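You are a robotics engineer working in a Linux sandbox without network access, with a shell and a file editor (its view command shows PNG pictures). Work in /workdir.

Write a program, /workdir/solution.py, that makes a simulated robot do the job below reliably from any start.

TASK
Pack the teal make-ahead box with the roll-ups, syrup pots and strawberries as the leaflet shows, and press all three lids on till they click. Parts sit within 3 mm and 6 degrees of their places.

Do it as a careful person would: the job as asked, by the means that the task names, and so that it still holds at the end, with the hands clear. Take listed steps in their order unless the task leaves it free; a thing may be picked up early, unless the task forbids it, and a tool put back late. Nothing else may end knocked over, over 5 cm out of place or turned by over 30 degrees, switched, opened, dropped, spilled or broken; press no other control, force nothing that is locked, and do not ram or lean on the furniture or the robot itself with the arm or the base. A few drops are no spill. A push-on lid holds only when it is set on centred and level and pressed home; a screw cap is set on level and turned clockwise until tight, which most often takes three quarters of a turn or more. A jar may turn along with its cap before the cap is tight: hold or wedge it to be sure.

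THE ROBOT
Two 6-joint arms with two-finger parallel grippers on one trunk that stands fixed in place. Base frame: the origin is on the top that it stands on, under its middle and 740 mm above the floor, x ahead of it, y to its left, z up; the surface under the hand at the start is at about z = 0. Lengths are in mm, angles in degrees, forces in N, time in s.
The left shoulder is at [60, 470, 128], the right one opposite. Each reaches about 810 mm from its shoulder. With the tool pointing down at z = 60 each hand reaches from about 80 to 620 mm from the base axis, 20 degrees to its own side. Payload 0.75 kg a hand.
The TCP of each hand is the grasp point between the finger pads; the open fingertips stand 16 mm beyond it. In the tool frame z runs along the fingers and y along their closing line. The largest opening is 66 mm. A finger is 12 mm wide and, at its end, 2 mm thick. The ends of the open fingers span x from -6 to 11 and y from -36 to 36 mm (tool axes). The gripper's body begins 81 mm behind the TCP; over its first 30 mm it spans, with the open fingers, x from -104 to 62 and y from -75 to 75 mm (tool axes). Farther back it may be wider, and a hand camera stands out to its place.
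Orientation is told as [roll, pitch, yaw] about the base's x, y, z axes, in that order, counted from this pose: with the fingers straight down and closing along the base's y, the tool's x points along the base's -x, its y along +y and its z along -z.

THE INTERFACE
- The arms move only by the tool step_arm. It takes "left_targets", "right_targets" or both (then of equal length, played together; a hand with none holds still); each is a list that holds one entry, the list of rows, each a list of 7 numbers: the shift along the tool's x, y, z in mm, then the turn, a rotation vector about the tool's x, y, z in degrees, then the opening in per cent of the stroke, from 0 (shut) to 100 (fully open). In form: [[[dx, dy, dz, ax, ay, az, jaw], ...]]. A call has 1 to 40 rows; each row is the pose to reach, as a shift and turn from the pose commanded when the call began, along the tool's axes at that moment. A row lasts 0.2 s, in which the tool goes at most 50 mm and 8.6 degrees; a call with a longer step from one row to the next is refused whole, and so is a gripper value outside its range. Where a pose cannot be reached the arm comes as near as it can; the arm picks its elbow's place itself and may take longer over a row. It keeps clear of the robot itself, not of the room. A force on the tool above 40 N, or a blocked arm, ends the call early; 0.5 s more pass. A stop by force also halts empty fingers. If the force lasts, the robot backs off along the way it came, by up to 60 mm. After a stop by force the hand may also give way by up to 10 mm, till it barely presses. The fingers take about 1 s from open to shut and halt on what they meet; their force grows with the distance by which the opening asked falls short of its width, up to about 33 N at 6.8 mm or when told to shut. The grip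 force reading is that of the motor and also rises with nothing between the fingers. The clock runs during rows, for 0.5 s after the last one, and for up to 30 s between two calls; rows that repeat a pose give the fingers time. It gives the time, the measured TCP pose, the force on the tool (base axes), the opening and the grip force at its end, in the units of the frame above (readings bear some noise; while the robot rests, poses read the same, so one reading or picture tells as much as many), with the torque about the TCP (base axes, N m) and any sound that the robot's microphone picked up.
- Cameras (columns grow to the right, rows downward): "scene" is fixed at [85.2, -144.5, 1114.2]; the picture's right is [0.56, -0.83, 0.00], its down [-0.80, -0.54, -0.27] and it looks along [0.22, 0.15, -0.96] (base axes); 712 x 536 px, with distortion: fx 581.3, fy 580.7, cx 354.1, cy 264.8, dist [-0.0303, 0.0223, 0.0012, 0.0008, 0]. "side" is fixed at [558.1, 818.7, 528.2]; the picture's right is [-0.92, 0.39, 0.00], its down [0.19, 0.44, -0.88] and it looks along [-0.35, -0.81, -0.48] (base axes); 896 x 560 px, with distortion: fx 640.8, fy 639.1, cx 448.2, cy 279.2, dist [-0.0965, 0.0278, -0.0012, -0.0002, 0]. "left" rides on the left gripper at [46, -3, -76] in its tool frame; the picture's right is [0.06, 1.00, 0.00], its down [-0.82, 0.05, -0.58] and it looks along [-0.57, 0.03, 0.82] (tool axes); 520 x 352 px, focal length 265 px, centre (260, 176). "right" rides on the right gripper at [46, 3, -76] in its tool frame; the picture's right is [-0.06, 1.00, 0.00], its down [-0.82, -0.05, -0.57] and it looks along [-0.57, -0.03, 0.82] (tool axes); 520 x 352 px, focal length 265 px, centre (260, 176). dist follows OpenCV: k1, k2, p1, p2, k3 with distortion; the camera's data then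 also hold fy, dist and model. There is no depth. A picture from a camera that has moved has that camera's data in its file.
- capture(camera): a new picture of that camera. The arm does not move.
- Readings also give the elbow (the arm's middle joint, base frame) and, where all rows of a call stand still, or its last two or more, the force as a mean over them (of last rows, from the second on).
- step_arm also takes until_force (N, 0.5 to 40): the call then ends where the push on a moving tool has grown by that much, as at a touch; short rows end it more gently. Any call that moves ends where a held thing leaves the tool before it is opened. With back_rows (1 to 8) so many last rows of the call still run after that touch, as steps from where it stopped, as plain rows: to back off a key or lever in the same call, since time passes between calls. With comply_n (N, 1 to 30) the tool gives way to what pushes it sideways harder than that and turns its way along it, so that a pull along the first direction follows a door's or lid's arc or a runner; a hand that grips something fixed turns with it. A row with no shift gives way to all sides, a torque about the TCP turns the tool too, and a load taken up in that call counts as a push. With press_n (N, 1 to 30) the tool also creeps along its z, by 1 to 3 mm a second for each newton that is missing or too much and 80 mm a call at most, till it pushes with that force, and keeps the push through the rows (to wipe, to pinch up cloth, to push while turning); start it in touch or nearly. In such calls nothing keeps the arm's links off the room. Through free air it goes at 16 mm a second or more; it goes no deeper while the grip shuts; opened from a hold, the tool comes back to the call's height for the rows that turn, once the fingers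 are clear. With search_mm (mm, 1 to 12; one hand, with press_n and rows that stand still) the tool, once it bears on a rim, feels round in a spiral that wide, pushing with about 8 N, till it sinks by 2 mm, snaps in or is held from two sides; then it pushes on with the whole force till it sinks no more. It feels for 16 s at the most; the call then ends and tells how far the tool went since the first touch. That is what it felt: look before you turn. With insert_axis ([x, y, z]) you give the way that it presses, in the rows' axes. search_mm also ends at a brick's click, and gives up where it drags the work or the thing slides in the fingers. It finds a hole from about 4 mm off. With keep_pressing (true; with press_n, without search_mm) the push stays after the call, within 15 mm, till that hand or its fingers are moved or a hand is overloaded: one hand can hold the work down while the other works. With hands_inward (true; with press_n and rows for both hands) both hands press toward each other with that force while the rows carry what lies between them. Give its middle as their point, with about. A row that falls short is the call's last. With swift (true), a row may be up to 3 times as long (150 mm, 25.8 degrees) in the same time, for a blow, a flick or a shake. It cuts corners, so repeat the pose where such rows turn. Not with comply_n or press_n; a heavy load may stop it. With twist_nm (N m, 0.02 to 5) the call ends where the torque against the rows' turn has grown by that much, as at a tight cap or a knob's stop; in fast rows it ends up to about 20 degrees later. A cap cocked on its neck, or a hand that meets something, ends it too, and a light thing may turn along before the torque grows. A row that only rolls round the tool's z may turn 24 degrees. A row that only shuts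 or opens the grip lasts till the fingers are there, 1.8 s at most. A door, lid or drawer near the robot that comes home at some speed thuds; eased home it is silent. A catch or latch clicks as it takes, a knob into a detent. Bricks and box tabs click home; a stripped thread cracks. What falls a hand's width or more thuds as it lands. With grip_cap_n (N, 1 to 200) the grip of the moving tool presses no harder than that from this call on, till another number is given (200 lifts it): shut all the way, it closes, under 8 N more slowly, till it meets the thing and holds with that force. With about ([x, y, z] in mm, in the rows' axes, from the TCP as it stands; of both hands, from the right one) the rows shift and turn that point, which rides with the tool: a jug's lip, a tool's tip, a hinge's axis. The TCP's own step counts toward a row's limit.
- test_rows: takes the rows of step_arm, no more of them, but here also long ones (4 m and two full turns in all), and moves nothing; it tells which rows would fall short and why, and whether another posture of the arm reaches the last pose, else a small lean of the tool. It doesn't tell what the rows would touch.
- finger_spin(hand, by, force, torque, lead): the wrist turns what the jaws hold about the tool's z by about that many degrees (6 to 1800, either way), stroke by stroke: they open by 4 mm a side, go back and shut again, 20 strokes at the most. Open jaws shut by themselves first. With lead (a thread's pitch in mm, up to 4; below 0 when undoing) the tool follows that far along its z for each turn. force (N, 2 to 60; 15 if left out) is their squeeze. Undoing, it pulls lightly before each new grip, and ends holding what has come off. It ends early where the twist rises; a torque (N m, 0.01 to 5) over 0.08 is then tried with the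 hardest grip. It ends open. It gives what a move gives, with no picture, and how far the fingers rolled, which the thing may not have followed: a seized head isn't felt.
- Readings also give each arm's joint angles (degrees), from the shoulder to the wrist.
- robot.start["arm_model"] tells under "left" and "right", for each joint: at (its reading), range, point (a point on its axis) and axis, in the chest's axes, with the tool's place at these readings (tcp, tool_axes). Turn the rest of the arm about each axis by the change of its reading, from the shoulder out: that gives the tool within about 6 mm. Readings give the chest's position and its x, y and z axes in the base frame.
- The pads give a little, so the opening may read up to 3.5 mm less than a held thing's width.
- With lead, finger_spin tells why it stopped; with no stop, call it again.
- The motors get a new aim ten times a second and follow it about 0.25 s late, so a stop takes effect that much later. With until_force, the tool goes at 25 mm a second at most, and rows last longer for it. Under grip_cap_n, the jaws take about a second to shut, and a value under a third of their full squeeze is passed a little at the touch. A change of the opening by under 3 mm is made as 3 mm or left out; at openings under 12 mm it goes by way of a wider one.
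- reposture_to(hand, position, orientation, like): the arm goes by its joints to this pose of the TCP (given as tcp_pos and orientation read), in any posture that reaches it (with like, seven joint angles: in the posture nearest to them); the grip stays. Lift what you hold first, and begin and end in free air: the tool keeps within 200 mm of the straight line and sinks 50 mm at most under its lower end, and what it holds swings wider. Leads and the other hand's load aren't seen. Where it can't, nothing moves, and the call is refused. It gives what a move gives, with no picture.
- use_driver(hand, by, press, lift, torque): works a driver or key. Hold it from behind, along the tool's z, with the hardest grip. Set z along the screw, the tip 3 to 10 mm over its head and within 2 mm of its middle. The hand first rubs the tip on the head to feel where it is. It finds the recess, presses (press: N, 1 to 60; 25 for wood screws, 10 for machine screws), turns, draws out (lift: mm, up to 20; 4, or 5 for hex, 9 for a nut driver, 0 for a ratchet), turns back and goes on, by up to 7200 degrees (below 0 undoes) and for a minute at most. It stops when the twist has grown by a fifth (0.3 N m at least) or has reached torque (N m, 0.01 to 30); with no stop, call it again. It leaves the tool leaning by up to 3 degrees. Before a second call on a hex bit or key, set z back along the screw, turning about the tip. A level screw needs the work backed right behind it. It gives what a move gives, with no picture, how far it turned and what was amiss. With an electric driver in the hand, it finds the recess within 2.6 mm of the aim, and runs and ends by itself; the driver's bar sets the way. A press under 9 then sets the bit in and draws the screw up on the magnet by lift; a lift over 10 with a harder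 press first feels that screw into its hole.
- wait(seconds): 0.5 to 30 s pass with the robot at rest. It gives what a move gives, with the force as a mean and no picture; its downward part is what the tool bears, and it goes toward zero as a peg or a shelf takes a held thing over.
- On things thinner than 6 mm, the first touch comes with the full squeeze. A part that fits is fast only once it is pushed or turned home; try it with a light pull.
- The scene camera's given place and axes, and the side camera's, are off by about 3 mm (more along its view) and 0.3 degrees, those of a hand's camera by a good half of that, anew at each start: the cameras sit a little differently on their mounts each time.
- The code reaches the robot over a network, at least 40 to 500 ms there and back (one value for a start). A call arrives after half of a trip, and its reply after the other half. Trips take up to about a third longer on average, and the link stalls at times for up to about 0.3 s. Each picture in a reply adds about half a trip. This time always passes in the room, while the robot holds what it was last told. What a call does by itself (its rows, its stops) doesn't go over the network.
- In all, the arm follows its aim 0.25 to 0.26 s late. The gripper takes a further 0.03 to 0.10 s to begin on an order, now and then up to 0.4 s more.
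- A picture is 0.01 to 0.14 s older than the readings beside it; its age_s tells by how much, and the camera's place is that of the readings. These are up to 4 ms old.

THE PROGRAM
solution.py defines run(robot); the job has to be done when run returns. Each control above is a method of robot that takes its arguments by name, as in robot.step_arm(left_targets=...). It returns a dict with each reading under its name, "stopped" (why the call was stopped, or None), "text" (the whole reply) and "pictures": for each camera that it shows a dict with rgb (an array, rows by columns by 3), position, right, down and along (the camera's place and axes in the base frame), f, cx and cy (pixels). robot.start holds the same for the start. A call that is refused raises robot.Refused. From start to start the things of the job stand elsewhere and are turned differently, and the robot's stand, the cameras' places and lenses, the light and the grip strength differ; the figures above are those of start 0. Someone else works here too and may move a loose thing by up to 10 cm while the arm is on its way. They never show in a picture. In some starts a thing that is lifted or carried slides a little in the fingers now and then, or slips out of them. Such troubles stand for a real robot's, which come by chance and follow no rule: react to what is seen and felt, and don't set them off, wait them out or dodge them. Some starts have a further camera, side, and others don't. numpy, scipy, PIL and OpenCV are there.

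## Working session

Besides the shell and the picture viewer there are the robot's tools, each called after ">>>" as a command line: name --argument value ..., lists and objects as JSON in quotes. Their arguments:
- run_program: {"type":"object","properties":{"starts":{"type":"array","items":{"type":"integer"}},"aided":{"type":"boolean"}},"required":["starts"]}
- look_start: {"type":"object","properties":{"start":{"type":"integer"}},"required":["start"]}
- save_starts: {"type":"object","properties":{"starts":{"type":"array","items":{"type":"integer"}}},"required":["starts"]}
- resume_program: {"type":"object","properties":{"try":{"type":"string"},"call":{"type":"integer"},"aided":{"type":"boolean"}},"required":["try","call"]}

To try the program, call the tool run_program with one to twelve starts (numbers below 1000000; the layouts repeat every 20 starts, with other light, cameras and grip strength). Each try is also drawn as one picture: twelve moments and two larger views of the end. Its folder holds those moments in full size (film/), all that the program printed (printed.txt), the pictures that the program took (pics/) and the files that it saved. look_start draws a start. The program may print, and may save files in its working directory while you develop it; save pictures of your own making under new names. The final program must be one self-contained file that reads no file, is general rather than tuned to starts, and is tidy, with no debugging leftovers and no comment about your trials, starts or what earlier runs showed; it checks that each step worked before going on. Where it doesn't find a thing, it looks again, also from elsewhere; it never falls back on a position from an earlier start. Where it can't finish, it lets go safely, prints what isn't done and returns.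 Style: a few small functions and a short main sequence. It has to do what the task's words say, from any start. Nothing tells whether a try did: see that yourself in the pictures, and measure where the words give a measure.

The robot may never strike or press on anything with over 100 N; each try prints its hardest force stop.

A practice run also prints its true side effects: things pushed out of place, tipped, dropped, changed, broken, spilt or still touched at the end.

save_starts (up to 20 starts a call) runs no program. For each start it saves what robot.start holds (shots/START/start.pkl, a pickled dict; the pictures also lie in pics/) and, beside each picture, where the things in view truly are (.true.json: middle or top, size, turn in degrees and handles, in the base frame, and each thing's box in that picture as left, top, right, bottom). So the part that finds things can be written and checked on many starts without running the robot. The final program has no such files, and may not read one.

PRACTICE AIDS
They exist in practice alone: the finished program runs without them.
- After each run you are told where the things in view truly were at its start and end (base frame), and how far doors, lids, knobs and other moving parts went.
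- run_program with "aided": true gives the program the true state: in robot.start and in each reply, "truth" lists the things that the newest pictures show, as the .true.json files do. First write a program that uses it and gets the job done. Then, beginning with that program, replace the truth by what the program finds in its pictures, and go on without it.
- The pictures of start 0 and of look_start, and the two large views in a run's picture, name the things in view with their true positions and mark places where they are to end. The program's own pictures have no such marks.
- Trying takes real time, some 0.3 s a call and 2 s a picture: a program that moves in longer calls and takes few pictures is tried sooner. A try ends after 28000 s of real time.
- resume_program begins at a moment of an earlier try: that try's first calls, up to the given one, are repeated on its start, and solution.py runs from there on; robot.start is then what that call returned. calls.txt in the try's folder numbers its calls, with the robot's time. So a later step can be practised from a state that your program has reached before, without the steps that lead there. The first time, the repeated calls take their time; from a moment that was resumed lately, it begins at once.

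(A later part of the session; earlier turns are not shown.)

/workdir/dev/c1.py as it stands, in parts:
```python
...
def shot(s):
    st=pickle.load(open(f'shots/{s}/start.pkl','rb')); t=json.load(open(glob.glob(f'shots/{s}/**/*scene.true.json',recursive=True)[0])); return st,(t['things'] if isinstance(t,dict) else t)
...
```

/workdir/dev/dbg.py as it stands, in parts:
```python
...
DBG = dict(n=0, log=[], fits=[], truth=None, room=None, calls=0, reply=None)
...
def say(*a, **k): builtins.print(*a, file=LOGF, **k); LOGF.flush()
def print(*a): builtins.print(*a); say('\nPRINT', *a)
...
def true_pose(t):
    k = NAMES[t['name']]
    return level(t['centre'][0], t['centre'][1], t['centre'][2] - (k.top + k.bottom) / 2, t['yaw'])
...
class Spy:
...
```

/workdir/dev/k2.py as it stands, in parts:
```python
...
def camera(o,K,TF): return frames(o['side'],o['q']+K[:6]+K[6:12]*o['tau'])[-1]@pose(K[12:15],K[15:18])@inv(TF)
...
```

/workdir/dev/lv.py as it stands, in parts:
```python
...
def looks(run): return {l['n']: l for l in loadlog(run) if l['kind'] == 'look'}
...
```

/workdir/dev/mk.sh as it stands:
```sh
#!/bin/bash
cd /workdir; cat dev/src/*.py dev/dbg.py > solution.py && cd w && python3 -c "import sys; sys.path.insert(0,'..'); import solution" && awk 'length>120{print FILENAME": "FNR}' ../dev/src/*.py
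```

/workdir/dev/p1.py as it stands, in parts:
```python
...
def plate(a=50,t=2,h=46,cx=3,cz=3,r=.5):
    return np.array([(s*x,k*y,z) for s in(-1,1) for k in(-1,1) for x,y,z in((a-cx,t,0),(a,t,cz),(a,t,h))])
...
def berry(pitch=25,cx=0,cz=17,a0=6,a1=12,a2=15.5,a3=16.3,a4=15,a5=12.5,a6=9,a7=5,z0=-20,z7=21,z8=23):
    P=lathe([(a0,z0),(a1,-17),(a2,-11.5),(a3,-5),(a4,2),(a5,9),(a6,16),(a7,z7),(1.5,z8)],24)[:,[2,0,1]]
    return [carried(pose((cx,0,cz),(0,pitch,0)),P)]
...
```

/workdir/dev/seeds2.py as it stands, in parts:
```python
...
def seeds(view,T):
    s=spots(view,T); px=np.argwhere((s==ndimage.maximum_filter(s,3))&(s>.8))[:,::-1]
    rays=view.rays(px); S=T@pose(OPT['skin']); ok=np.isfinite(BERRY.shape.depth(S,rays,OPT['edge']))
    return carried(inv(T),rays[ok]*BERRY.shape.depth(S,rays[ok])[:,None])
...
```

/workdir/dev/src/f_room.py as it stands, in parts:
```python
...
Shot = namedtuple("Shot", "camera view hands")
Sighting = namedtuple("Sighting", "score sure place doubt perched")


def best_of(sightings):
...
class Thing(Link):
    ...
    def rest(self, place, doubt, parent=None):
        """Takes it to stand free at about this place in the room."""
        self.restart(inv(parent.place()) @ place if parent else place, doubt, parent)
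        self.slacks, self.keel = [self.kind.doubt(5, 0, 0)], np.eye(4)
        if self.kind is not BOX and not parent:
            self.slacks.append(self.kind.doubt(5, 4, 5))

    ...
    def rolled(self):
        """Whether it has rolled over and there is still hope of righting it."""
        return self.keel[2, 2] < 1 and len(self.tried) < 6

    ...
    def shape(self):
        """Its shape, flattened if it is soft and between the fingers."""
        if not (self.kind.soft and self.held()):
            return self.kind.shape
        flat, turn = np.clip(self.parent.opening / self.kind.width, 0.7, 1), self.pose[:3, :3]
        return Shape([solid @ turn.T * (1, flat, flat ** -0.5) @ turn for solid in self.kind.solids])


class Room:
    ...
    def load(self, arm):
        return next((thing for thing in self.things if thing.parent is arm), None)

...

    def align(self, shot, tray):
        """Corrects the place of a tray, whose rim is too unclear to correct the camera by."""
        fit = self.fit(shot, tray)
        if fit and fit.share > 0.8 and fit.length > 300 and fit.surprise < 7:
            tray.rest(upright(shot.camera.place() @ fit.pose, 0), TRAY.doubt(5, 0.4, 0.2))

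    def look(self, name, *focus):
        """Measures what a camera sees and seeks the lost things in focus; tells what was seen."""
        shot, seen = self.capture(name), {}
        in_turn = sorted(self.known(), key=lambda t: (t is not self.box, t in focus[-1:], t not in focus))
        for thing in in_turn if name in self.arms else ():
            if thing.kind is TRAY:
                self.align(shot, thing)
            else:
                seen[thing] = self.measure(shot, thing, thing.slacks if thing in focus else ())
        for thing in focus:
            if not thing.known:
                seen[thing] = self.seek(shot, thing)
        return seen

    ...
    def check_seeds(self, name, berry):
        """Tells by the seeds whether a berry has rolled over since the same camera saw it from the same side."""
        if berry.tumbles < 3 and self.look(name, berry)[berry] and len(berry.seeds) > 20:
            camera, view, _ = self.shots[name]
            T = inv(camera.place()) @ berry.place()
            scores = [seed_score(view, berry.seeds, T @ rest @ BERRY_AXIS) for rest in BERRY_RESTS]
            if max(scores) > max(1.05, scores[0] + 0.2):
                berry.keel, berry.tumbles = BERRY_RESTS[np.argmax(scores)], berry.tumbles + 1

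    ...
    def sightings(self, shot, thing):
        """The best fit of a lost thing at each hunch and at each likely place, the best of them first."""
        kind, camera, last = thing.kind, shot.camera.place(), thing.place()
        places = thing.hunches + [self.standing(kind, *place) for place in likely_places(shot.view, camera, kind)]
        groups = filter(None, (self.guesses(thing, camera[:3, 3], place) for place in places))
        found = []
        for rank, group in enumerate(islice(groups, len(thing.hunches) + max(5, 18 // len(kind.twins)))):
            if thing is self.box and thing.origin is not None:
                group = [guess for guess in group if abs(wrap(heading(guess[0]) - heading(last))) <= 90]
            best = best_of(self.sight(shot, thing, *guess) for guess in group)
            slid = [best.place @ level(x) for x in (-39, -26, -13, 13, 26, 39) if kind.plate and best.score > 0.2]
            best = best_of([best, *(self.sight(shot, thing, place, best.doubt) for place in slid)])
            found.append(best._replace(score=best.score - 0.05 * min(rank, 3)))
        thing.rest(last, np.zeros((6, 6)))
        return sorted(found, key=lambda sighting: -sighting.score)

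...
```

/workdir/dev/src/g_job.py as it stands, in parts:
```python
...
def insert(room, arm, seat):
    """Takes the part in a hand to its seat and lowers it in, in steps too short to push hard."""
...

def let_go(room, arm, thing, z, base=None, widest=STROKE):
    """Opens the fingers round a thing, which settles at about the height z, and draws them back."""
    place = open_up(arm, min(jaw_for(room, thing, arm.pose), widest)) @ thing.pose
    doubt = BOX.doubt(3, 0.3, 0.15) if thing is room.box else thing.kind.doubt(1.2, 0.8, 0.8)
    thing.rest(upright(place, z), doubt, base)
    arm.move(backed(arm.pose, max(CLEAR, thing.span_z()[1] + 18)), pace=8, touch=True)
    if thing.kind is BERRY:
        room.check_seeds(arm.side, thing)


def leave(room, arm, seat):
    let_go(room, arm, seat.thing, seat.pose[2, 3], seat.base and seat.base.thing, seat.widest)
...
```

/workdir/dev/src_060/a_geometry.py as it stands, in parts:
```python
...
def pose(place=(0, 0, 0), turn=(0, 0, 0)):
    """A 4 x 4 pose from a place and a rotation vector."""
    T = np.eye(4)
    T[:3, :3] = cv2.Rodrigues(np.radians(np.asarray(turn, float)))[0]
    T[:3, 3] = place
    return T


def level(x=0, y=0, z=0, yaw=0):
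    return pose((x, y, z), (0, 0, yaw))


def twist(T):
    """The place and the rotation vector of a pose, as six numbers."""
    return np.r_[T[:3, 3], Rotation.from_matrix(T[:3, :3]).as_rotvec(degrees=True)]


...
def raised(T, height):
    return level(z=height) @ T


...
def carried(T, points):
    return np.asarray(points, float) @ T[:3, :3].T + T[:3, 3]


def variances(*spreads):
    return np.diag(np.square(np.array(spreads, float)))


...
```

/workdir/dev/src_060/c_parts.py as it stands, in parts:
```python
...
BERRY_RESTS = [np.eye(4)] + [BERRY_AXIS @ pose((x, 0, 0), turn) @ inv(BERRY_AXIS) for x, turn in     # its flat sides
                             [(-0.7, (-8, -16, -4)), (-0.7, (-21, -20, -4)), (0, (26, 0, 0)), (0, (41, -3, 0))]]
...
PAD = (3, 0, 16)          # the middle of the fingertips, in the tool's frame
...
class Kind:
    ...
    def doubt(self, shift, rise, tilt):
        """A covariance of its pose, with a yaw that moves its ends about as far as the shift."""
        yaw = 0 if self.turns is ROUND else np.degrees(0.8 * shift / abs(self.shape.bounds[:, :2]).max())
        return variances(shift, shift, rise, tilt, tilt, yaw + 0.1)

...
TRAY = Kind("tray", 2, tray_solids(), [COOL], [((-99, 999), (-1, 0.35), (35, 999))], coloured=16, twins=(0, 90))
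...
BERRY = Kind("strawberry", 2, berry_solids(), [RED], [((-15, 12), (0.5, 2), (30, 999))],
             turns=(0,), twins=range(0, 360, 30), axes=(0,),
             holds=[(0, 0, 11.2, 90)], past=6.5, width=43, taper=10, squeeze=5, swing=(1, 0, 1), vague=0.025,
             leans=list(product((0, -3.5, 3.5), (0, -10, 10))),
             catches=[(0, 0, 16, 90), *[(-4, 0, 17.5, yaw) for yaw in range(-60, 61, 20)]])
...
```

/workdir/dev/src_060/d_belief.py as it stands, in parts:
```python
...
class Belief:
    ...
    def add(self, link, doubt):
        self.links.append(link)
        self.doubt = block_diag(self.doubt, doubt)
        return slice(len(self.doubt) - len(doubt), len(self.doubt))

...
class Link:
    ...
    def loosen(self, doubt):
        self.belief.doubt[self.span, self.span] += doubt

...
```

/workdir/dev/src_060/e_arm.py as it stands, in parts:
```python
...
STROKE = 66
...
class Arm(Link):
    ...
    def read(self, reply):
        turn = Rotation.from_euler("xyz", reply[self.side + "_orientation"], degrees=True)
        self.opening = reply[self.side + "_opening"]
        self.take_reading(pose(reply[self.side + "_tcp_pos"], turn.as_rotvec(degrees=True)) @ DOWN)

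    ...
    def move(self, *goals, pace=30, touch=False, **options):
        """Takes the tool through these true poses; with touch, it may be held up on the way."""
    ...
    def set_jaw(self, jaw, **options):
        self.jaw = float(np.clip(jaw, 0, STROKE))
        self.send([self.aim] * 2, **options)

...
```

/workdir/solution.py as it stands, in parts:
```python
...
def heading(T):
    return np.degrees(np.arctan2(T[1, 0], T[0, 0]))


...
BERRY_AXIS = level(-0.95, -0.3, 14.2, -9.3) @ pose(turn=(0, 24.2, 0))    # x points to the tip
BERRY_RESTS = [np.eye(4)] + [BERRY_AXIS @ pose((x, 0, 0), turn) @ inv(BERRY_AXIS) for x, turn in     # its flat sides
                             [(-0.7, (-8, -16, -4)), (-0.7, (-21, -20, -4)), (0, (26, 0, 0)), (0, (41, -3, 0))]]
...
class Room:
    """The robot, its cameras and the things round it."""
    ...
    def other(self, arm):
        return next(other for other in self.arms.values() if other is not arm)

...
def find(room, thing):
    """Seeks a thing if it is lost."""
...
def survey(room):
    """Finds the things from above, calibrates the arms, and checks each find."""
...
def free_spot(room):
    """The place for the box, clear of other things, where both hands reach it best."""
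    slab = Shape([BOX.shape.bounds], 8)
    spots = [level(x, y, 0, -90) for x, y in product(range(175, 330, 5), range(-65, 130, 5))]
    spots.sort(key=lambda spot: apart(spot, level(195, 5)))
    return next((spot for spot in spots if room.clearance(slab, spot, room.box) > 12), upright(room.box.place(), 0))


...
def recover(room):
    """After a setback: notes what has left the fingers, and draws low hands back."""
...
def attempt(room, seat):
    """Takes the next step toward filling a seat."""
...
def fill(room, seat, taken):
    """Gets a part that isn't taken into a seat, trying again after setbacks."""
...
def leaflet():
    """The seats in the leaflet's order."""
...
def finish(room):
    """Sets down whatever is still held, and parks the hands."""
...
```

```bash
cd /workdir && cat dev/exp_pitch.py; echo ------; cat dev/dbg.py; echo -----; cat dev/slidetest.py; cat dev/src/d_belief.py; diff -r dev/src dev/src_060
```

```text
def true_berry(thing):
    c = [t for t in DBG['truth'] or [] if t['name'] == 'garnish strawberry' and norm(t['centre'] - carried(thing.place(), (0, 0, 16))) < 30]
    return min(c, key=lambda t: norm(t['centre'] - thing.place()[:3, 3])) if c else dict(tilt=-1)


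VAR = dict(spy=None)
def open_up(arm, jaw):
    jaw = max(jaw, arm.opening + 3.2); b = VAR['spy']
    if b: DBG['room'].capture(arm.side); VAR['t'] = [true_berry(b)['tilt'], arm.opening]
    arm.set_jaw(jaw)
    if b: DBG['room'].capture(arm.side); VAR['t'] += [true_berry(b)['tilt']]
    low = arm.pose
    arm.move(low @ pose((0, 0, -13)), pace=4, touch=True)
    if b: DBG['room'].capture(arm.side); VAR['t'] += [true_berry(b)['tilt']]
    if arm.opening < arm.jaw - 1.2:
        if b: VAR['t'] += ['wedge']
        arm.move(low, pace=3, touch=True)
        arm.set_jaw(0)
        arm.move(raised(low, 5), pace=3, touch=True)
        arm.set_jaw(jaw)
    return low


def run(robot):
    import random
    try:
        robot = Spy(robot); room, seats = Room(robot), leaflet(); DBG['room'] = room; survey(room); seats[0].pose = free_spot(room)
        for seat in seats[:3]: fill(room, seat, [other.thing for other in seats])
        BERRY.leans = list(product((0, -3.5, 3.5, -6.5, 6.5), (0, -5, 5, -10, 10)))
        S = [s for s in seats if s.kind is BERRY]; B = [t for t in room.things if t.kind is BERRY]
        for s, b in zip(S, B): s.thing = b
        rnd = random.Random(int(robot.start['left_tcp_pos'][0] * 1000)); start = DBG['calls']; n = 0; k = rnd.randrange(8); fails = 0
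        while S and DBG['calls'] - start < 560:
            seat = S[n % len(S)]; b = seat.thing; seat.tries = b.tumbles = 0; DBG['log'].clear(); VAR['spy'] = None
            try:
                if b.held(): put_back(room, b.parent)
                find(room, room.box); find(room, b)
                if b.parent or b.rolled():
                    inbox = bool(b.parent); was = b.rolled()
                    _, arm, grip = min(options(room, b, b.origin @ inv(b.keel), True), key=lambda o: o[0])
                    say('\nFISH', inbox, was, round(seat.pose[1, 3]), arm.side, twist(inv(DOWN) @ grip)[3:].round(), end='')
                    approach(room, arm, seat, grip); pick_up(room, arm, b, grip); put_back(room, arm)
                    say('\nFISHED', inbox, was, true_berry(b)['tilt'], b.rolled(), end=''); continue
                seat.cant = VARIANTS[(k + n // 2) % len(VARIANTS)]
                arm, grip, direct = plan(room, seat); approach(room, arm, seat, grip); t = true_berry(b)['tilt']
                if t > 7:
                    if t > 42: S.remove(seat); say('\nGAVEUP', t); continue
                    b.keel = BERRY_RESTS[int(np.argmin(abs(np.array((0, 18, 29, 25, 39)) - t)))]; b.tried = []; continue
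                pick_up(room, arm, b, grip); VAR['spy'] = b; insert(room, arm, seat); n += 1; fails = 0
                t = true_berry(b); box = [true_pose(x) for x in DBG['truth'] if x['name'] == 'make-ahead box'][0]; T = inv(box) @ true_pose(t)
                say('\nRES', *seat.cant, arm.side, round(seat.pose[1, 3]), 'true %.1f %.1f %.0f tilt %s' % (*(T - seat.pose)[:2, 3], heading(T) - 90, t['tilt']), b.rolled(), VAR['t'], end='')
            except Setback as e:
                say('\nSetback', e); VAR['spy'] = None; recover(room); fails += 1
                if fails > 7: S.remove(seat); fails = 0; say('\nGAVEUP')
        VAR['spy'] = None; finish(room)
    except Exception: print(traceback.format_exc())
------


# ================================================================ development only
import os, pickle, time, builtins, traceback
np.set_printoptions(precision=2, suppress=True, linewidth=200)
NAMES = {'make-ahead box': BOX, 'long divider': LONG, 'short divider': SHORT, 'roll-up rack': RACK, 'french toast roll-up': ROLL,
         'syrup pot': POT, 'syrup pot lid': CAP, 'garnish strawberry': BERRY, 'make-ahead box lid': LID}
DBG = dict(n=0, log=[], fits=[], truth=None, room=None, calls=0, reply=None)
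LOGF = open(os.environ.get('TRACE', 'trace.txt'), 'w')
def say(*a, **k): builtins.print(*a, file=LOGF, **k); LOGF.flush()
def print(*a): builtins.print(*a); say('\nPRINT', *a)
def truth_of(r):
    t = r.get('truth')
    return None if t is None else (t['things'] if isinstance(t, dict) else t)
def true_pose(t):
    k = NAMES[t['name']]
    return level(t['centre'][0], t['centre'][1], t['centre'][2] - (k.top + k.bottom) / 2, t['yaw'])
def show(T): return '(%.1f %.1f %.1f | %.1f tilt %.1f)' % (*T[:3, 3], heading(T), np.degrees(np.arccos(min(1, abs(T[2, 2])))))
def packed(r):
    r = dict(r); r['pictures'] = {n: {**p, 'rgb': cv2.imencode('.png', p['rgb'][:, :, ::-1])[1]} for n, p in r.get('pictures', {}).items()}
    return r
class Spy:
    def __init__(s, r): s.r = r; s.Refused = r.Refused; s.start = r.start; DBG['log'].append(dict(kind='start', r=packed(r.start)))
    def step_arm(s, **k):
        DBG['calls'] += 1; DBG['reply'] = r = s.r.step_arm(**k); DBG['log'].append(dict(kind='step', k=k, r=packed(r))); return r
    def capture(s, camera):
        DBG['calls'] += 1; r = s.r.capture(camera=camera); DBG['truth'] = truth_of(r); q = packed(r); DBG['pic'] = q['pictures'][camera]
        DBG['log'].append(dict(kind='capture', camera=camera, r=q)); return r
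_send = Arm.send
def send(self, aims, **o):
    try: _send(self, aims, **o)
    finally:
        r = DBG['reply']; s = self.side
        extra = [l for l in r['text'].split('\n') if l and not l.startswith(('left_', 'right_', 'chest', 'clock', 'stops so far', 'left joints', 'right joints'))]
        say(f"\n  #{DBG['calls']} t={r['clock']:.0f} {s[0]} {show(self.pose)} o{self.opening} F{r[s + '_contact_force']} g{r[s + '_grasp_force']}", o or '', r['stopped'] or '', extra or '', end='')
        DBG['log'].append(dict(kind='move', side=s, r={k: v for k, v in r.items() if k not in ('pictures', 'truth')}, aim=self.aim, way=self.way.copy(), pose=self.pose))
Arm.send = send
_move = Arm.move
def move(self, *goals, **o):
    _move(self, *goals, **o); say(' miss', self.miss(goals[-1]).round(1), end=''); DBG['log'][-1]['goal'] = goals[-1]; DBG['log'][-1]['opt'] = o
Arm.move = move
_measure = Room.measure
_fit = Room.fit
def fit(self, *a):
    f = _fit(self, *a); DBG.setdefault('each', []).append(f); return f
Room.fit = fit
def measure(self, shot, thing, slacks=()):
    DBG['each'] = []; before = thing.place(); ok = _measure(self, shot, thing, slacks)
    each = ' '.join('-' if f is None else '%.2f/%.2f/%.0f' % (f.share, f.score, f.surprise) for f in DBG['each'])
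    if ok is not None or slacks or DBG['each'][0]: DBG['fits'].append((thing, ok, twist(inv(before) @ thing.place()), each if slacks or not ok else ''))
    return ok
Room.measure = measure
def record(self, name):
    cam = self.cameras[name]
    jpg = DBG['pic']['rgb']
    DBG['log'].append(dict(kind='look', n=DBG['n'], name=name, png=jpg, pic={k: v for k, v in DBG['pic'].items() if k != 'rgb'}, cam=cam.place(), truth=DBG['truth'],
                           things=[(t.kind.name, t.place(), t.parent.side if isinstance(t.parent, Arm) else None, {f[0]: f[1] for f in DBG['fits']}.get(t)) for t in self.known()],
                           arms={s: (a.place(), a.opening, a.angles, a.errors, self.cameras[s].pose) for s, a in self.arms.items()}))
_look = Room.look
def look(self, name, *a, **k):
    DBG['fits'] = []; t0 = time.process_time(); lost = [t for t in a if not t.known]; out = _look(self, name, *a, **k); DBG['n'] += 1
    cam = self.cameras[name]; txt = []
    for thing, ok, d, focus in DBG['fits']:
        s = f"{thing.kind.name}{'' if ok else ' NO' if ok is not None else ' ??'}" + (f' <{focus}>' if focus else '')
        if abs(d).max() > 1.2: s += ' d' + str(d.round(1))
        c = [true_pose(t) for t in DBG['truth'] or [] if NAMES.get(t['name']) is thing.kind]
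        if c and ok:
            P = thing.place(); T = min(c, key=lambda T: norm(T[:3, 3] - P[:3, 3])); e = P[:3, 3] - T[:3, 3]
            y = 0 if thing.kind.turns is ROUND else wrap(heading(P) - heading(T), 360 / len(thing.kind.turns))
            if abs(e).max() > 3 or abs(y) > 2.5: s += ' ERR(%.1f %.1f %.1f|%.1f)' % (*e, y)
        if s != thing.kind.name: txt.append(s)
    txt += [f"SOUGHT {t.kind.name} {show(t.place()) if t.known else 'MISSING'}" for t in lost]
    say(f"\nLOOK {DBG['n']} #{DBG['calls']} {name} {time.process_time() - t0:.1f}s:", '; '.join(txt), end='')
    record(self, name)
    return out
Room.look = look
_cal = Room.calibrate_arm
def cal(self, arm):
    DBG['fits'] = []; scores = []; f0 = Room.fit
    def spy(s, *a): f = f0(s, *a); scores.append('-' if f is None else '%.2f/%.2f/%.0f' % (f.share, f.score, f.surprise)); return f
    Room.fit = spy
    try: ok = _cal(self, arm)
    finally: Room.fit = f0
    DBG['n'] += 1; say(f"\nLOOK {DBG['n']} #{DBG['calls']} {arm.side} 0s: CAL <{ok} {' '.join(scores)}>", end=''); record(self, arm.side)
    return ok
Room.calibrate_arm = cal
def _wrap(name):
    f = globals()[name]
    def g(*a, **k):
        say(f"\n-- {name}", *[x.kind.name for x in a if isinstance(x, (Seat, Thing))], *[x.side for x in a if isinstance(x, Arm)], end='')
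        return f(*a, **k)
    globals()[name] = g
for _n in ('fill', 'approach', 'grasp', 'shift', 'carry', 'insert', 'let_go', 'press', 'recover'): _wrap(_n)
_lower = lower
def lower(room, arm, seat, turn, height):
    _lower(room, arm, seat, turn, height); say(' OFF', seat.offset().round(1), end='')
_filled = Seat.filled
def filled(self, margin=0):
    ok = _filled(self, margin)
    if margin and ok: return ok
    say(f"\nCHECK {self.kind.name} {ok} offset {self.offset()} tries {self.tries} rel {twist(inv(self.place()) @ self.thing.place()).round(1)}", end='')
    B = [true_pose(t) for t in DBG['truth'] or [] if t['name'] == 'make-ahead box']
    c = [t for t in DBG['truth'] or [] if NAMES.get(t['name']) is self.kind]
    if B and c and self.base and self.tries:
        t = min(c, key=lambda t: norm(t['centre'] - self.thing.place()[:3, 3])); say(' TRUE in box', show(inv(B[0]) @ true_pose(t)), t['tilt'], end='')
    return ok
Seat.filled = filled
_run = run
def run(robot):
    try: _run(Spy(robot))
    except Exception: print(traceback.format_exc())
    finally: pickle.dump(DBG['log'], open(os.environ.get('LOG', 'log.pkl'), 'wb'))
_seed_score = seed_score
def seed_score(view, seeds, T):
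    z = _seed_score(view, seeds, T); Z = DBG.setdefault('z', []); Z.append(z)
    if len(Z) == 1: DBG['T0'] = T
    if len(Z) == len(BERRY_RESTS):
        P = view.told_pose @ T
        c = [t for t in DBG['truth'] or [] if t['name'] == 'garnish strawberry']; t = min(c, key=lambda t: norm(t['centre'] - P[:3, 3])) if c else dict(tilt=-1)
        say('\nSEEDS', len(seeds), np.round(Z, 2), 'says', (0, 18, 29, 25, 39)[np.argmax(Z)], 'true', t['tilt'], end=''); Z.clear()
        with open('seeds.pkl', 'ab') as f: pickle.dump((DBG['pic'], seeds, DBG['T0'], t, DBG['n']), f)
    return z
-----
import sys; pats=sys.argv[1:]; sys.argv=['x']
exec(open('/workdir/dev/lv.py').read().split("if __name__")[0])
import re, collections
SL = (-39, -26, -13, 13, 26, 39); rows = []
rnd = np.random.default_rng(0)
for pat in pats:
  for f in sorted(glob.glob(f'/workdir/runs/{pat}*/log.pkl')):
    run = f.split('/')[-2]; L = looks(run); tr = open(f.replace('log.pkl', 'trace.txt')).read()
    for m in re.finditer(r'^LOOK (\d+) #\d+ (left|right)[^\n]*', tr, re.M):
        for name in ('long divider', 'short divider'):
            if not re.search(name + r'( NO| \?\?)? <[^>]* [^>]*>', m.group(0)): continue
            l = L[int(m.group(1))]; k = [t[0] for t in l['things']].index(name) if name in [t[0] for t in l['things']] else None
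            if k is None: continue
            _, P, held, ok = l['things'][k]; box = [t[1] for t in l['things'] if t[0] == 'box']
            inbox = not held and box and (abs((inv(box[0]) @ P)[:2, 3]) < (115, 93)).all()
            if inbox: continue
            v = View(picture(l)); back = inv(l['cam'])
            cov = [(KIND[n].body, back @ T, .7) for j, (n, T, *_) in enumerate(l['things']) if j != k] + [(Shape(both_fingers(FINGER, a[1]) + HAND, 100), back @ a[0], 1.) for a in l['arms'].values()]
            kind = KIND[name]; D = variances(1, .8, .8, .4, .4, .4)
            def sc(x, d):
                fit = match(v, kind.shape, kind.tints, back @ P @ level(x), d, cov)
                return (fit.score, (inv(back @ P) @ fit.pose)[0, 3], fit.length) if fit else (0, x, 0)
            for off in (0, rnd.choice([-1, 1]) * rnd.uniform(12, 42)):
                s0 = sc(off, D); S = [sc(off + x, D + variances(6, 0, 0, 0, 0, 0)) for x in (0, *SL)]
                b = max(S)
                rows.append((run, l['n'], name[:5], 'own' if held == l['name'] else 'other' if held else 'free', off, s0[0], S[0][0], b[0], b[1], s0[2], b[2]))
pickle.dump(rows, open(f'/workdir/w/slide_{pats[0]}.pkl', 'wb')); print(len(rows))


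# ---------------------------------------------------------------- what is where

class Belief:
    """A Kalman filter over the poses of cameras and things and the errors of the arms."""

    def __init__(self):
        self.links, self.doubt = [], np.zeros((0, 0))

    def add(self, link, doubt):
        self.links.append(link)
        self.doubt = block_diag(self.doubt, doubt)
        return slice(len(self.doubt) - len(doubt), len(self.doubt))

    def between(self, camera, thing):
        """The thing's pose in the camera, its slopes in the filter's state, and its covariance."""
        place = thing.place()
        J = thing.slopes(place) - camera.slopes(place)
        T = inv(camera.place()) @ place
        shake = adjoint(inv(T)) @ variances(0.2, 0.2, 0.3, 0.05, 0.05, 0.05) @ adjoint(inv(T)).T
        misfit = variances(*[norm(T[:3, 3]) / 1200] * 3, 0.1, 0.1, 0.1)
        misfit[:3, :3] += np.outer(inv(T)[:3, 3], inv(T)[:3, 3]) * thing.vague ** 2
        return T, J, J @ self.doubt @ J.T + shake + misfit

    def update(self, camera, thing, fit):
        so_far = np.zeros(len(self.doubt))
        for _ in range(3):
            T, J, spread = self.between(camera, thing)
            gain = self.doubt @ J.T @ inv(np.eye(6) + fit.information @ spread)
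            total = gain @ (fit.information @ (twist(inv(T) @ fit.pose) + J @ so_far) + fit.pull)
            for link in self.links:
                link.correct((total - so_far)[link.span])
            so_far = total
        self.doubt -= gain @ fit.information @ J @ self.doubt
        self.doubt = (self.doubt + self.doubt.T) / 2


class Link:
    """A frame with an uncertain pose, fixed in the room or riding on a parent link."""

    def __init__(self, belief, T, doubt, parent=None, vague=0):
        self.belief, self.pose, self.parent, self.vague = belief, T, parent, vague
        self.span = belief.add(self, doubt)

    def place(self):
        return self.parent.place() @ self.pose if self.parent else self.pose

    def ancestors(self):
        return [self.parent, *self.parent.ancestors()] if self.parent else []

    def own_slopes(self):
        return np.eye(6)

    def slopes(self, frame):
        """How a frame that rides on this link moves with the filter's state."""
        J = self.parent.slopes(frame) if self.parent else np.zeros((6, len(self.belief.doubt)))
        J[:, self.span] = adjoint(inv(frame) @ self.place()) @ self.own_slopes()
        return J

    def correct(self, step):
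        self.pose = nudged(self.pose, step)

    def loosen(self, doubt):
        self.belief.doubt[self.span, self.span] += doubt

    def restart(self, T, doubt, parent=None):
        self.pose, self.parent = T, parent
        self.belief.doubt[self.span] = self.belief.doubt[:, self.span] = 0
        self.loosen(doubt)
diff -r dev/src/f_room.py dev/src_060/f_room.py
224,225c224,225
<     def gaps(self, shape, T, but):
<         """How near a shape at T comes to each of the things in the room."""
---
>     def clearance(self, shape, T, but):
>         """How near a shape at T comes to the things in the room."""
230,231c230,231
<                 gaps.append(min(body.gap(carried(there, shape.points)), shape.gap(carried(inv(there), body.points))))
<         return np.array(gaps)
---
>                 gaps += [body.gap(carried(there, shape.points)), shape.gap(carried(inv(there), body.points))]
>         return min(gaps)
diff -r dev/src/g_job.py dev/src_060/g_job.py
119c119
<     cant: tuple = (0, 0)  # how far it is let go tilted about x and y, against the side to which it is apt to roll
---
>     cant: float = 0       # how far it is let go tilted about x, against the side to which it is apt to roll
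150c150
<         return self.place() @ level(*self.lead, height, turn) @ pose(turn=(*self.cant, 0))
---
>         return self.place() @ level(*self.lead, height, turn) @ pose(turn=(self.cant, 0, 0))
189c189
<     return next((spot for spot in spots if room.gaps(slab, spot, room.box).min() > 12), upright(room.box.place(), 0))
---
>     return next((spot for spot in spots if room.clearance(slab, spot, room.box) > 12), upright(room.box.place(), 0))
194c194
<     return room.gaps(hand_shape(round(jaw)), tool, thing).min()
---
>     return room.clearance(hand_shape(round(jaw)), tool, thing)
200,201c200,201
<     crowding = np.array([np.maximum(2 - room.gaps(hand_shape(round(jaw)), tool, thing), 0).sum() for jaw in jaws])
<     return jaws[np.argmax(crowding <= crowding.min() + 0.3)]
---
>     gaps = np.array([elbow_room(room, thing, tool, jaw) for jaw in jaws])
>     return jaws[np.argmax(gaps >= min(2, gaps.max() - 0.3))]
555c555
<             *[Seat(BERRY, box, level(36.1, y, 4, 90), 9, drop=5.4, shy=6, cant=(11, 0), widest=44.2, play=2,
---
>             *[Seat(BERRY, box, level(36.1, y, 4, 90), 9, drop=5.4, shy=6, cant=11, widest=44.2, play=2,
```

```bash
cd /workdir && cat > w/edit1.py <<'EOF'
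import sys; sys.path.insert(0,'/workdir/dev'); from ed import *
sub('g_', "    cant: tuple = (0, 0)  # how far it is let go tilted about x and y, against the side to which it is apt to roll", "    cant: float = 0       # how far it is let go tilted about x, against the side to which it is apt to roll")
sub('g_', "pose(turn=(*self.cant, 0))", "pose(turn=(self.cant, 0, 0))")
sub('g_', "cant=(11, 0)", "cant=11")
sub('g_', '''def let_go(room, arm, thing, z, base=None, widest=STROKE):''', '''def stroke(arm, berry, turn, depth):
    """Rolls a berry by this turn about its x and y, by drawing the fingertips over its top."""
    place = berry.place()
    way = place[:3, :3] @ np.cross(np.radians((*turn, 0)), (0, 0, 15))
    points = carried(place @ berry.keel, BERRY.shape.points)
    top = (*points[np.argmax(points[:, 2]), :2], place[2, 3] + np.ptp(points[:, 2]))
    start = pose(top - way / 2 - carried(arm.pose, PAD)) @ arm.pose
    end = pose(2 * way) @ start
    arm.set_jaw(4)
    arm.move(raised(start, 6), pace=8)
    berry.rest(pose(way) @ place, BERRY.doubt(2.5, 0.8, 0.8), berry.parent)
    arm.move(raised(start, -depth), pace=2, touch=True, until_force=15)
    arm.move(raised(end, 1 - depth), raised(end, 12), pace=1.5, touch=True)


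def roll_back(room, arm, berry):
    """Rolls a berry back if it has rolled over as it was let go."""
    lookout, jaw = arm.pose, arm.jaw
    room.check_seeds(arm.side, berry)
    for depth in (1.5, 2.5, 3.5):
        if berry.rolled():
            stroke(arm, berry, -1.2 * twist(berry.keel)[3:5], depth)
            arm.move(lookout, pace=8)
            arm.set_jaw(jaw)
            room.check_seeds(arm.side, berry)


def let_go(room, arm, thing, z, base=None, widest=STROKE):''')
sub('g_', '''    if thing.kind is BERRY:
        room.check_seeds(arm.side, thing)


def leave''', '''    if thing.kind is BERRY:
        roll_back(room, arm, thing)


def leave''')
sub('f_', "berry.tumbles < 3", "berry.tumbles < 10")
sub('f_', '''    def align(self, shot, tray):''', '''    def slide(self, shot, plate):
        """Moves a plate that is seen broadside on along its length, if its ends fit clearly better there."""
        along, across = abs(inv(plate.place()) @ shot.camera.place())[:2, 3]
        first, start, slack = self.fit(shot, plate), plate.pose, variances(6, 0, 0, 0, 0, 0)
        if not first or first.score > 0.8 or across < 0.7 * along:
            return
        scores = {0: max(0.7, first.score + 0.12)}
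        for x in SLIDES:
            plate.pose = start @ level(x)
            fit = self.fit(shot, plate, slack)
            scores[x] = fit.score if fit else 0
        best = max(scores, key=scores.get)
        plate.pose = start @ level(best)
        plate.loosen(slack * bool(best))

    def align(self, shot, tray):''')
sub('f_', '''            if thing.kind is TRAY:
                self.align(shot, thing)
''', '''            if thing.kind.plate and thing in focus and thing.parent is not self.box:
                self.slide(shot, thing)
            if thing.kind is TRAY:
                self.align(shot, thing)
''')
sub('f_', "for x in (-39, -26, -13, 13, 26, 39) if kind.plate", "for x in SLIDES if kind.plate")
sub('f_', '''Sighting = namedtuple("Sighting", "score sure place doubt perched")
''', '''Sighting = namedtuple("Sighting", "score sure place doubt perched")
SLIDES = (-39, -26, -13, 13, 26, 39)      # how far along its length a plate is tried, since its ends are faint
''')
EOF
python3 w/edit1.py && dev/mk.sh && cat > w/t1.py <<'EOF'
import sys; sys.argv=['x']
exec(open('/workdir/dev/lv.py').read().split("if __name__")[0])
for r in BERRY_RESTS:
    p = carried(r, BERRY.shape.points); k = np.argmax(p[:,2]); print(twist(r)[3:].round(1), p[k].round(1), np.ptp(p[:,2]).round(1), p[:,2].min().round(1), p[p[:,2]>p[:,2].max()-0.7].mean(0).round(1))
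import collections
rows = []
for f in glob.glob('/workdir/w/slide_*.pkl'): rows += pickle.load(open(f,'rb'))
print(len(rows))
by = collections.defaultdict(list)
for r in rows: by[r[0]].append(r)
out = []
for run, rs in by.items():
    L = looks(run)
    for r in rs:
        l = L[r[1]]; P = [t[1] for t in l['things'] if t[0].startswith(r[2])][0]
        a, c = abs(inv(P) @ l['cam'])[:2, 3]
        out.append((*r, np.degrees(np.arctan2(c, a))))
pickle.dump(out, open('/workdir/w/slides2.pk','wb'))
for lo, hi in ((0,10),(10,20),(20,30),(30,40),(40,55),(55,91)):
  for name in ('long ', 'short'):
    S = [r for r in out if lo <= r[-1] < hi and r[2] == name]
    slid = lambda r: r[5] <= 0.8 and r[7] > max(.7, r[5] + .12)
    ok0 = [r for r in S if r[4] == 0]; off = [r for r in S if r[4] != 0]
    print(lo, hi, name, 'true n', len(ok0), 'false slides', sum(slid(r) and abs(r[8]) > 5 for r in ok0), '| off n', len(off), 'fixed', sum(slid(r) and abs(r[8]) < 5 for r in off), 'wrong', sum(slid(r) and abs(r[8]) >= 5 for r in off), 'kept', sum(not slid(r) for r in off))
EOF
cd w && timeout 200 python3 t1.py
```

```text
[0. 0. 0.] [-5.4  2.4 32.7] 34.1 -1.5 [-5.7  0.5 32.3]
[-11.4 -14.3  -0.4] [-4.1  0.7 31.5] 32.6 -1.1 [-5.9  1.1 31.1]
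[-23.8 -16.4   5. ] [-5.4  0.1 31.2] 32.8 -1.6 [-5.5  0.1 30.9]
[ 23.4  -3.8 -10.7] [-5.9 -0.4 32.7] 34.2 -1.4 [-5.9 -0.4 32.4]
[ 36.4  -9.  -16.8] [-6.7 -0.1 32.5] 33.8 -1.3 [-6.7 -0.  32.2]
1086
0 10 long  true n 160 false slides 6 | off n 160 fixed 75 wrong 43 kept 42
0 10 short true n 185 false slides 0 | off n 185 fixed 87 wrong 16 kept 82
10 20 long  true n 2 false slides 0 | off n 2 fixed 1 wrong 0 kept 1
10 20 short true n 28 false slides 0 | off n 28 fixed 28 wrong 0 kept 0
20 30 long  true n 10 false slides 0 | off n 10 fixed 4 wrong 3 kept 3
20 30 short true n 45 false slides 0 | off n 45 fixed 45 wrong 0 kept 0
30 40 long  true n 8 false slides 3 | off n 8 fixed 5 wrong 1 kept 2
30 40 short true n 0 false slides 0 | off n 0 fixed 0 wrong 0 kept 0
40 55 long  true n 14 false slides 0 | off n 14 fixed 11 wrong 0 kept 3
40 55 short true n 0 false slides 0 | off n 0 fixed 0 wrong 0 kept 0
55 91 long  true n 83 false slides 0 | off n 83 fixed 79 wrong 1 kept 3
55 91 short true n 8 false slides 0 | off n 8 fixed 7 wrong 0 kept 1
```

```bash
cd /workdir/w && cat > t2.py <<'EOF'
import pickle, glob, numpy as np
out = pickle.load(open('slides2.pk','rb'))
for r in out:
    if r[4] == 0 and r[5] <= .8 and r[7] > max(.7, r[5]+.12) and abs(r[8]) > 5: print(r[:4], np.round(r[4:], 2))
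seen = set()
for f in glob.glob('/workdir/runs/063*/seeds.pkl'):
    with open(f,'rb') as fh:
        while True:
            try: pic, seeds, T0, t, n = pickle.load(fh)
            except EOFError: break
            if 'centre' in t:
                key = (round(t['tilt']), round(t['centre'][2],1), tuple(np.round(t['size'],1)))
                if key not in seen: seen.add(key); print(key, {k:v for k,v in t.items() if k not in ('name','centre','size','box','tilt')})
EOF
python3 t2.py | sort | head -70
```

```text
('058_start179', 27, 'long ', 'free') [  0.     0.76   0.79   0.93 -10.54 478.94 446.29   1.5 ]
('058_start179', 28, 'long ', 'free') [  0.     0.71   0.74   0.84 -10.54 454.21 437.37   3.65]
('058_start179', 34, 'long ', 'free') [  0.     0.76   0.75   0.95 -16.19 510.23 469.02  30.71]
('058_start179', 35, 'long ', 'free') [  0.     0.7    0.7    0.96 -16.49 516.57 335.23  35.66]
('058_start179', 36, 'long ', 'free') [  0.     0.66   0.75   0.93 -16.66 396.78 358.15  31.73]
('058_start179', 38, 'long ', 'own') [  0.     0.66   0.76   0.88 -16.9  228.57 276.26   2.48]
('062_start203', 29, 'long ', 'free') [  0.     0.75   0.83   0.92 -11.17 488.14 458.1    3.28]
('062_start203', 30, 'long ', 'free') [  0.     0.63   0.63   0.81 -11.23 405.38 393.76   5.2 ]
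('062_start203', 32, 'long ', 'own') [  0.     0.77   0.78   0.95 -10.63 502.78 523.44   4.74]
(0, 20.0, (np.float64(43.0), np.float64(33.0), np.float64(32.0))) {'yaw': 0.0, 'foot_top_z': [4.0, 36.0]}
(0, 21.0, (np.float64(43.0), np.float64(33.0), np.float64(32.0))) {'yaw': -81.0, 'foot_top_z': [5.0, 37.0]}
(115, 17.0, (np.float64(43.0), np.float64(33.0), np.float64(32.0))) {'yaw': -75.0, 'foot_top_z': [-14.0, 48.0]}
(18, 20.0, (np.float64(43.0), np.float64(33.0), np.float64(32.0))) {'yaw': 4.0, 'foot_top_z': [-3.0, 44.0]}
(18, 21.0, (np.float64(43.0), np.float64(33.0), np.float64(32.0))) {'yaw': -73.0, 'foot_top_z': [-2.0, 45.0]}
(18, 22.0, (np.float64(43.0), np.float64(33.0), np.float64(32.0))) {'yaw': -81.0, 'foot_top_z': [-2.0, 45.0]}
(24, 20.0, (np.float64(43.0), np.float64(33.0), np.float64(32.0))) {'yaw': 4.0, 'foot_top_z': [-5.0, 46.0]}
(29, 20.0, (np.float64(43.0), np.float64(33.0), np.float64(32.0))) {'yaw': 7.0, 'foot_top_z': [-6.0, 47.0]}
(29, 21.0, (np.float64(43.0), np.float64(33.0), np.float64(32.0))) {'yaw': -76.0, 'foot_top_z': [-5.0, 48.0]}
(39, 21.0, (np.float64(43.0), np.float64(33.0), np.float64(32.0))) {'yaw': -80.0, 'foot_top_z': [-2.0, 44.0]}
```

```bash
cd /workdir && cat > w/edit2.py <<'EOF'
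import sys; sys.path.insert(0,'/workdir/dev'); from ed import *
cut('g_', 'def stroke(arm, berry', 'def let_go(', '''def stroke(arm, berry, turn, depth):
    """Rolls a berry by this turn about its x and y, by drawing the fingertips over its top."""
    place = berry.place()
    way = place[:3, :3] @ np.cross(np.radians((*turn, 0)), (0, 0, BERRY.top / 2))
    start = pose(carried(place, BERRY_CROWN) - way / 2 - carried(arm.pose, PAD)) @ arm.pose
    end = pose(2 * way) @ start
    arm.set_jaw(4)
    arm.move(raised(start, 6), pace=8)
    berry.rest(pose(way) @ place, BERRY.doubt(2.5, 0.8, 0.8), berry.parent)
    arm.move(raised(start, -depth), pace=2, touch=True)
    arm.move(raised(end, -depth), raised(end, 10), pace=1.5, touch=True)


def roll_back(room, arm, berry):
    """Rolls a berry back if it has rolled over as it was let go."""
    lookout, jaw = arm.pose, arm.jaw
    room.check_seeds(arm.side, berry)
    for depth in (1.5, 2.5, 3.5):
        if berry.rolled():
            stroke(arm, berry, (4, 3) - twist(berry.keel)[3:5], depth)
            arm.move(lookout, pace=8)
            arm.set_jaw(jaw)
            room.check_seeds(arm.side, berry)


''')
sub('c_', '''BERRY_RESTS = ''', '''BERRY_CROWN = (-5.7, 0.3, 31.5)           # its highest point, on whichever side it rests
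BERRY_RESTS = ''')
EOF
python3 w/edit2.py && cat > dev/exp_stroke.py <<'EOF'


import random
RND = random.Random(1)
def true_berry(thing):
    c = [t for t in DBG['truth'] or [] if t['name'] == 'garnish strawberry' and norm(t['centre'] - carried(thing.place(), (0, 0, 16))) < 30]
    return min(c, key=lambda t: norm(t['centre'] - thing.place()[:3, 3])) if c else dict(tilt=-1)


def state(b):
    t = true_berry(b); box = [true_pose(x) for x in DBG['truth'] if x['name'] == 'make-ahead box']
    if t['tilt'] < 0 or not box: return '?'
    T = inv(box[0]) @ true_pose(t); says = [k for k, r in enumerate(BERRY_RESTS) if r is b.keel]
    return '(%.1f %.1f %.0f) tilt %.0f says %d' % (T[1, 3] - 47 * np.sign(T[1, 3]), 36.1 - T[0, 3], heading(T) - 90, t['tilt'], (0, 18, 29, 25, 39)[says[0]] if says else 0)


def roll_back(room, arm, berry):
    lookout, jaw = arm.pose, arm.jaw
    def again(turn, depth, tag):
        before = state(berry); stroke(arm, berry, turn, depth); arm.move(lookout, pace=8); arm.set_jaw(jaw); berry.tumbles = 0
        room.check_seeds(arm.side, berry); say('\nRES', tag, arm.side, bool(berry.parent), np.round(turn), depth, before, '->', state(berry), end='')
    berry.tumbles = 0; room.check_seeds(arm.side, berry); say('\nRES release', arm.side, bool(berry.parent), state(berry), end='')
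    for cycle in range(3):
        depths = RND.choice([(1.5, 2.5, 3.5), (2.5, 3.5, 4.5)])
        for depth in depths:
            if berry.rolled(): again((4, 3) - twist(berry.keel)[3:5], depth, 'back')
        if cycle == 2 or true_berry(berry)['tilt'] != 0 or not berry.parent: break
        again(1.15 * twist(BERRY_RESTS[RND.choice((1, 1, 1, 2, 3))])[3:5], RND.choice((1.5, 2.5)), 'provoke')


def run(robot):
    try:
        robot = Spy(robot); room, seats = Room(robot), leaflet(); DBG['room'] = room; survey(room); seats[0].pose = free_spot(room)
        for seat in seats[:3]: fill(room, seat, [other.thing for other in seats])
        S = [s for s in seats if s.kind is BERRY]; B = [t for t in room.things if t.kind is BERRY]
        for s, b in zip(S, B): s.thing = b
        RND.seed(int(robot.start['left_tcp_pos'][0] * 1000)); start = DBG['calls']; n = 0; fails = 0
        while S and DBG['calls'] - start < BUDGET:
            seat = S[n % len(S)]; b = seat.thing; seat.tries = b.tumbles = 0; DBG['log'].clear(); seat.play = 0.01; seat.cant = RND.choice((11, 3))
            try:
                find(room, room.box); attempt(room, seat); n += 1; fails = 0
                if true_berry(b)['tilt'] > 7 and not b.rolled(): S.remove(seat); say('\nGAVEUP', true_berry(b)['tilt'])
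            except Setback as e:
                say('\nSetback', e); recover(room); fails += 1
                if fails > 5: S.remove(seat); fails = 0; say('\nGAVEUP')
        finish(room)
    except Exception: print(traceback.format_exc())
EOF
dev/mk.sh && cat dev/exp_stroke.py >> solution.py && echo "BUDGET = 300" >> solution.py && cd w && python3 -c "import sys; sys.path.insert(0,'..'); import solution as s; print(s.BERRY.top)"
```

```text
32.8920901603002
```

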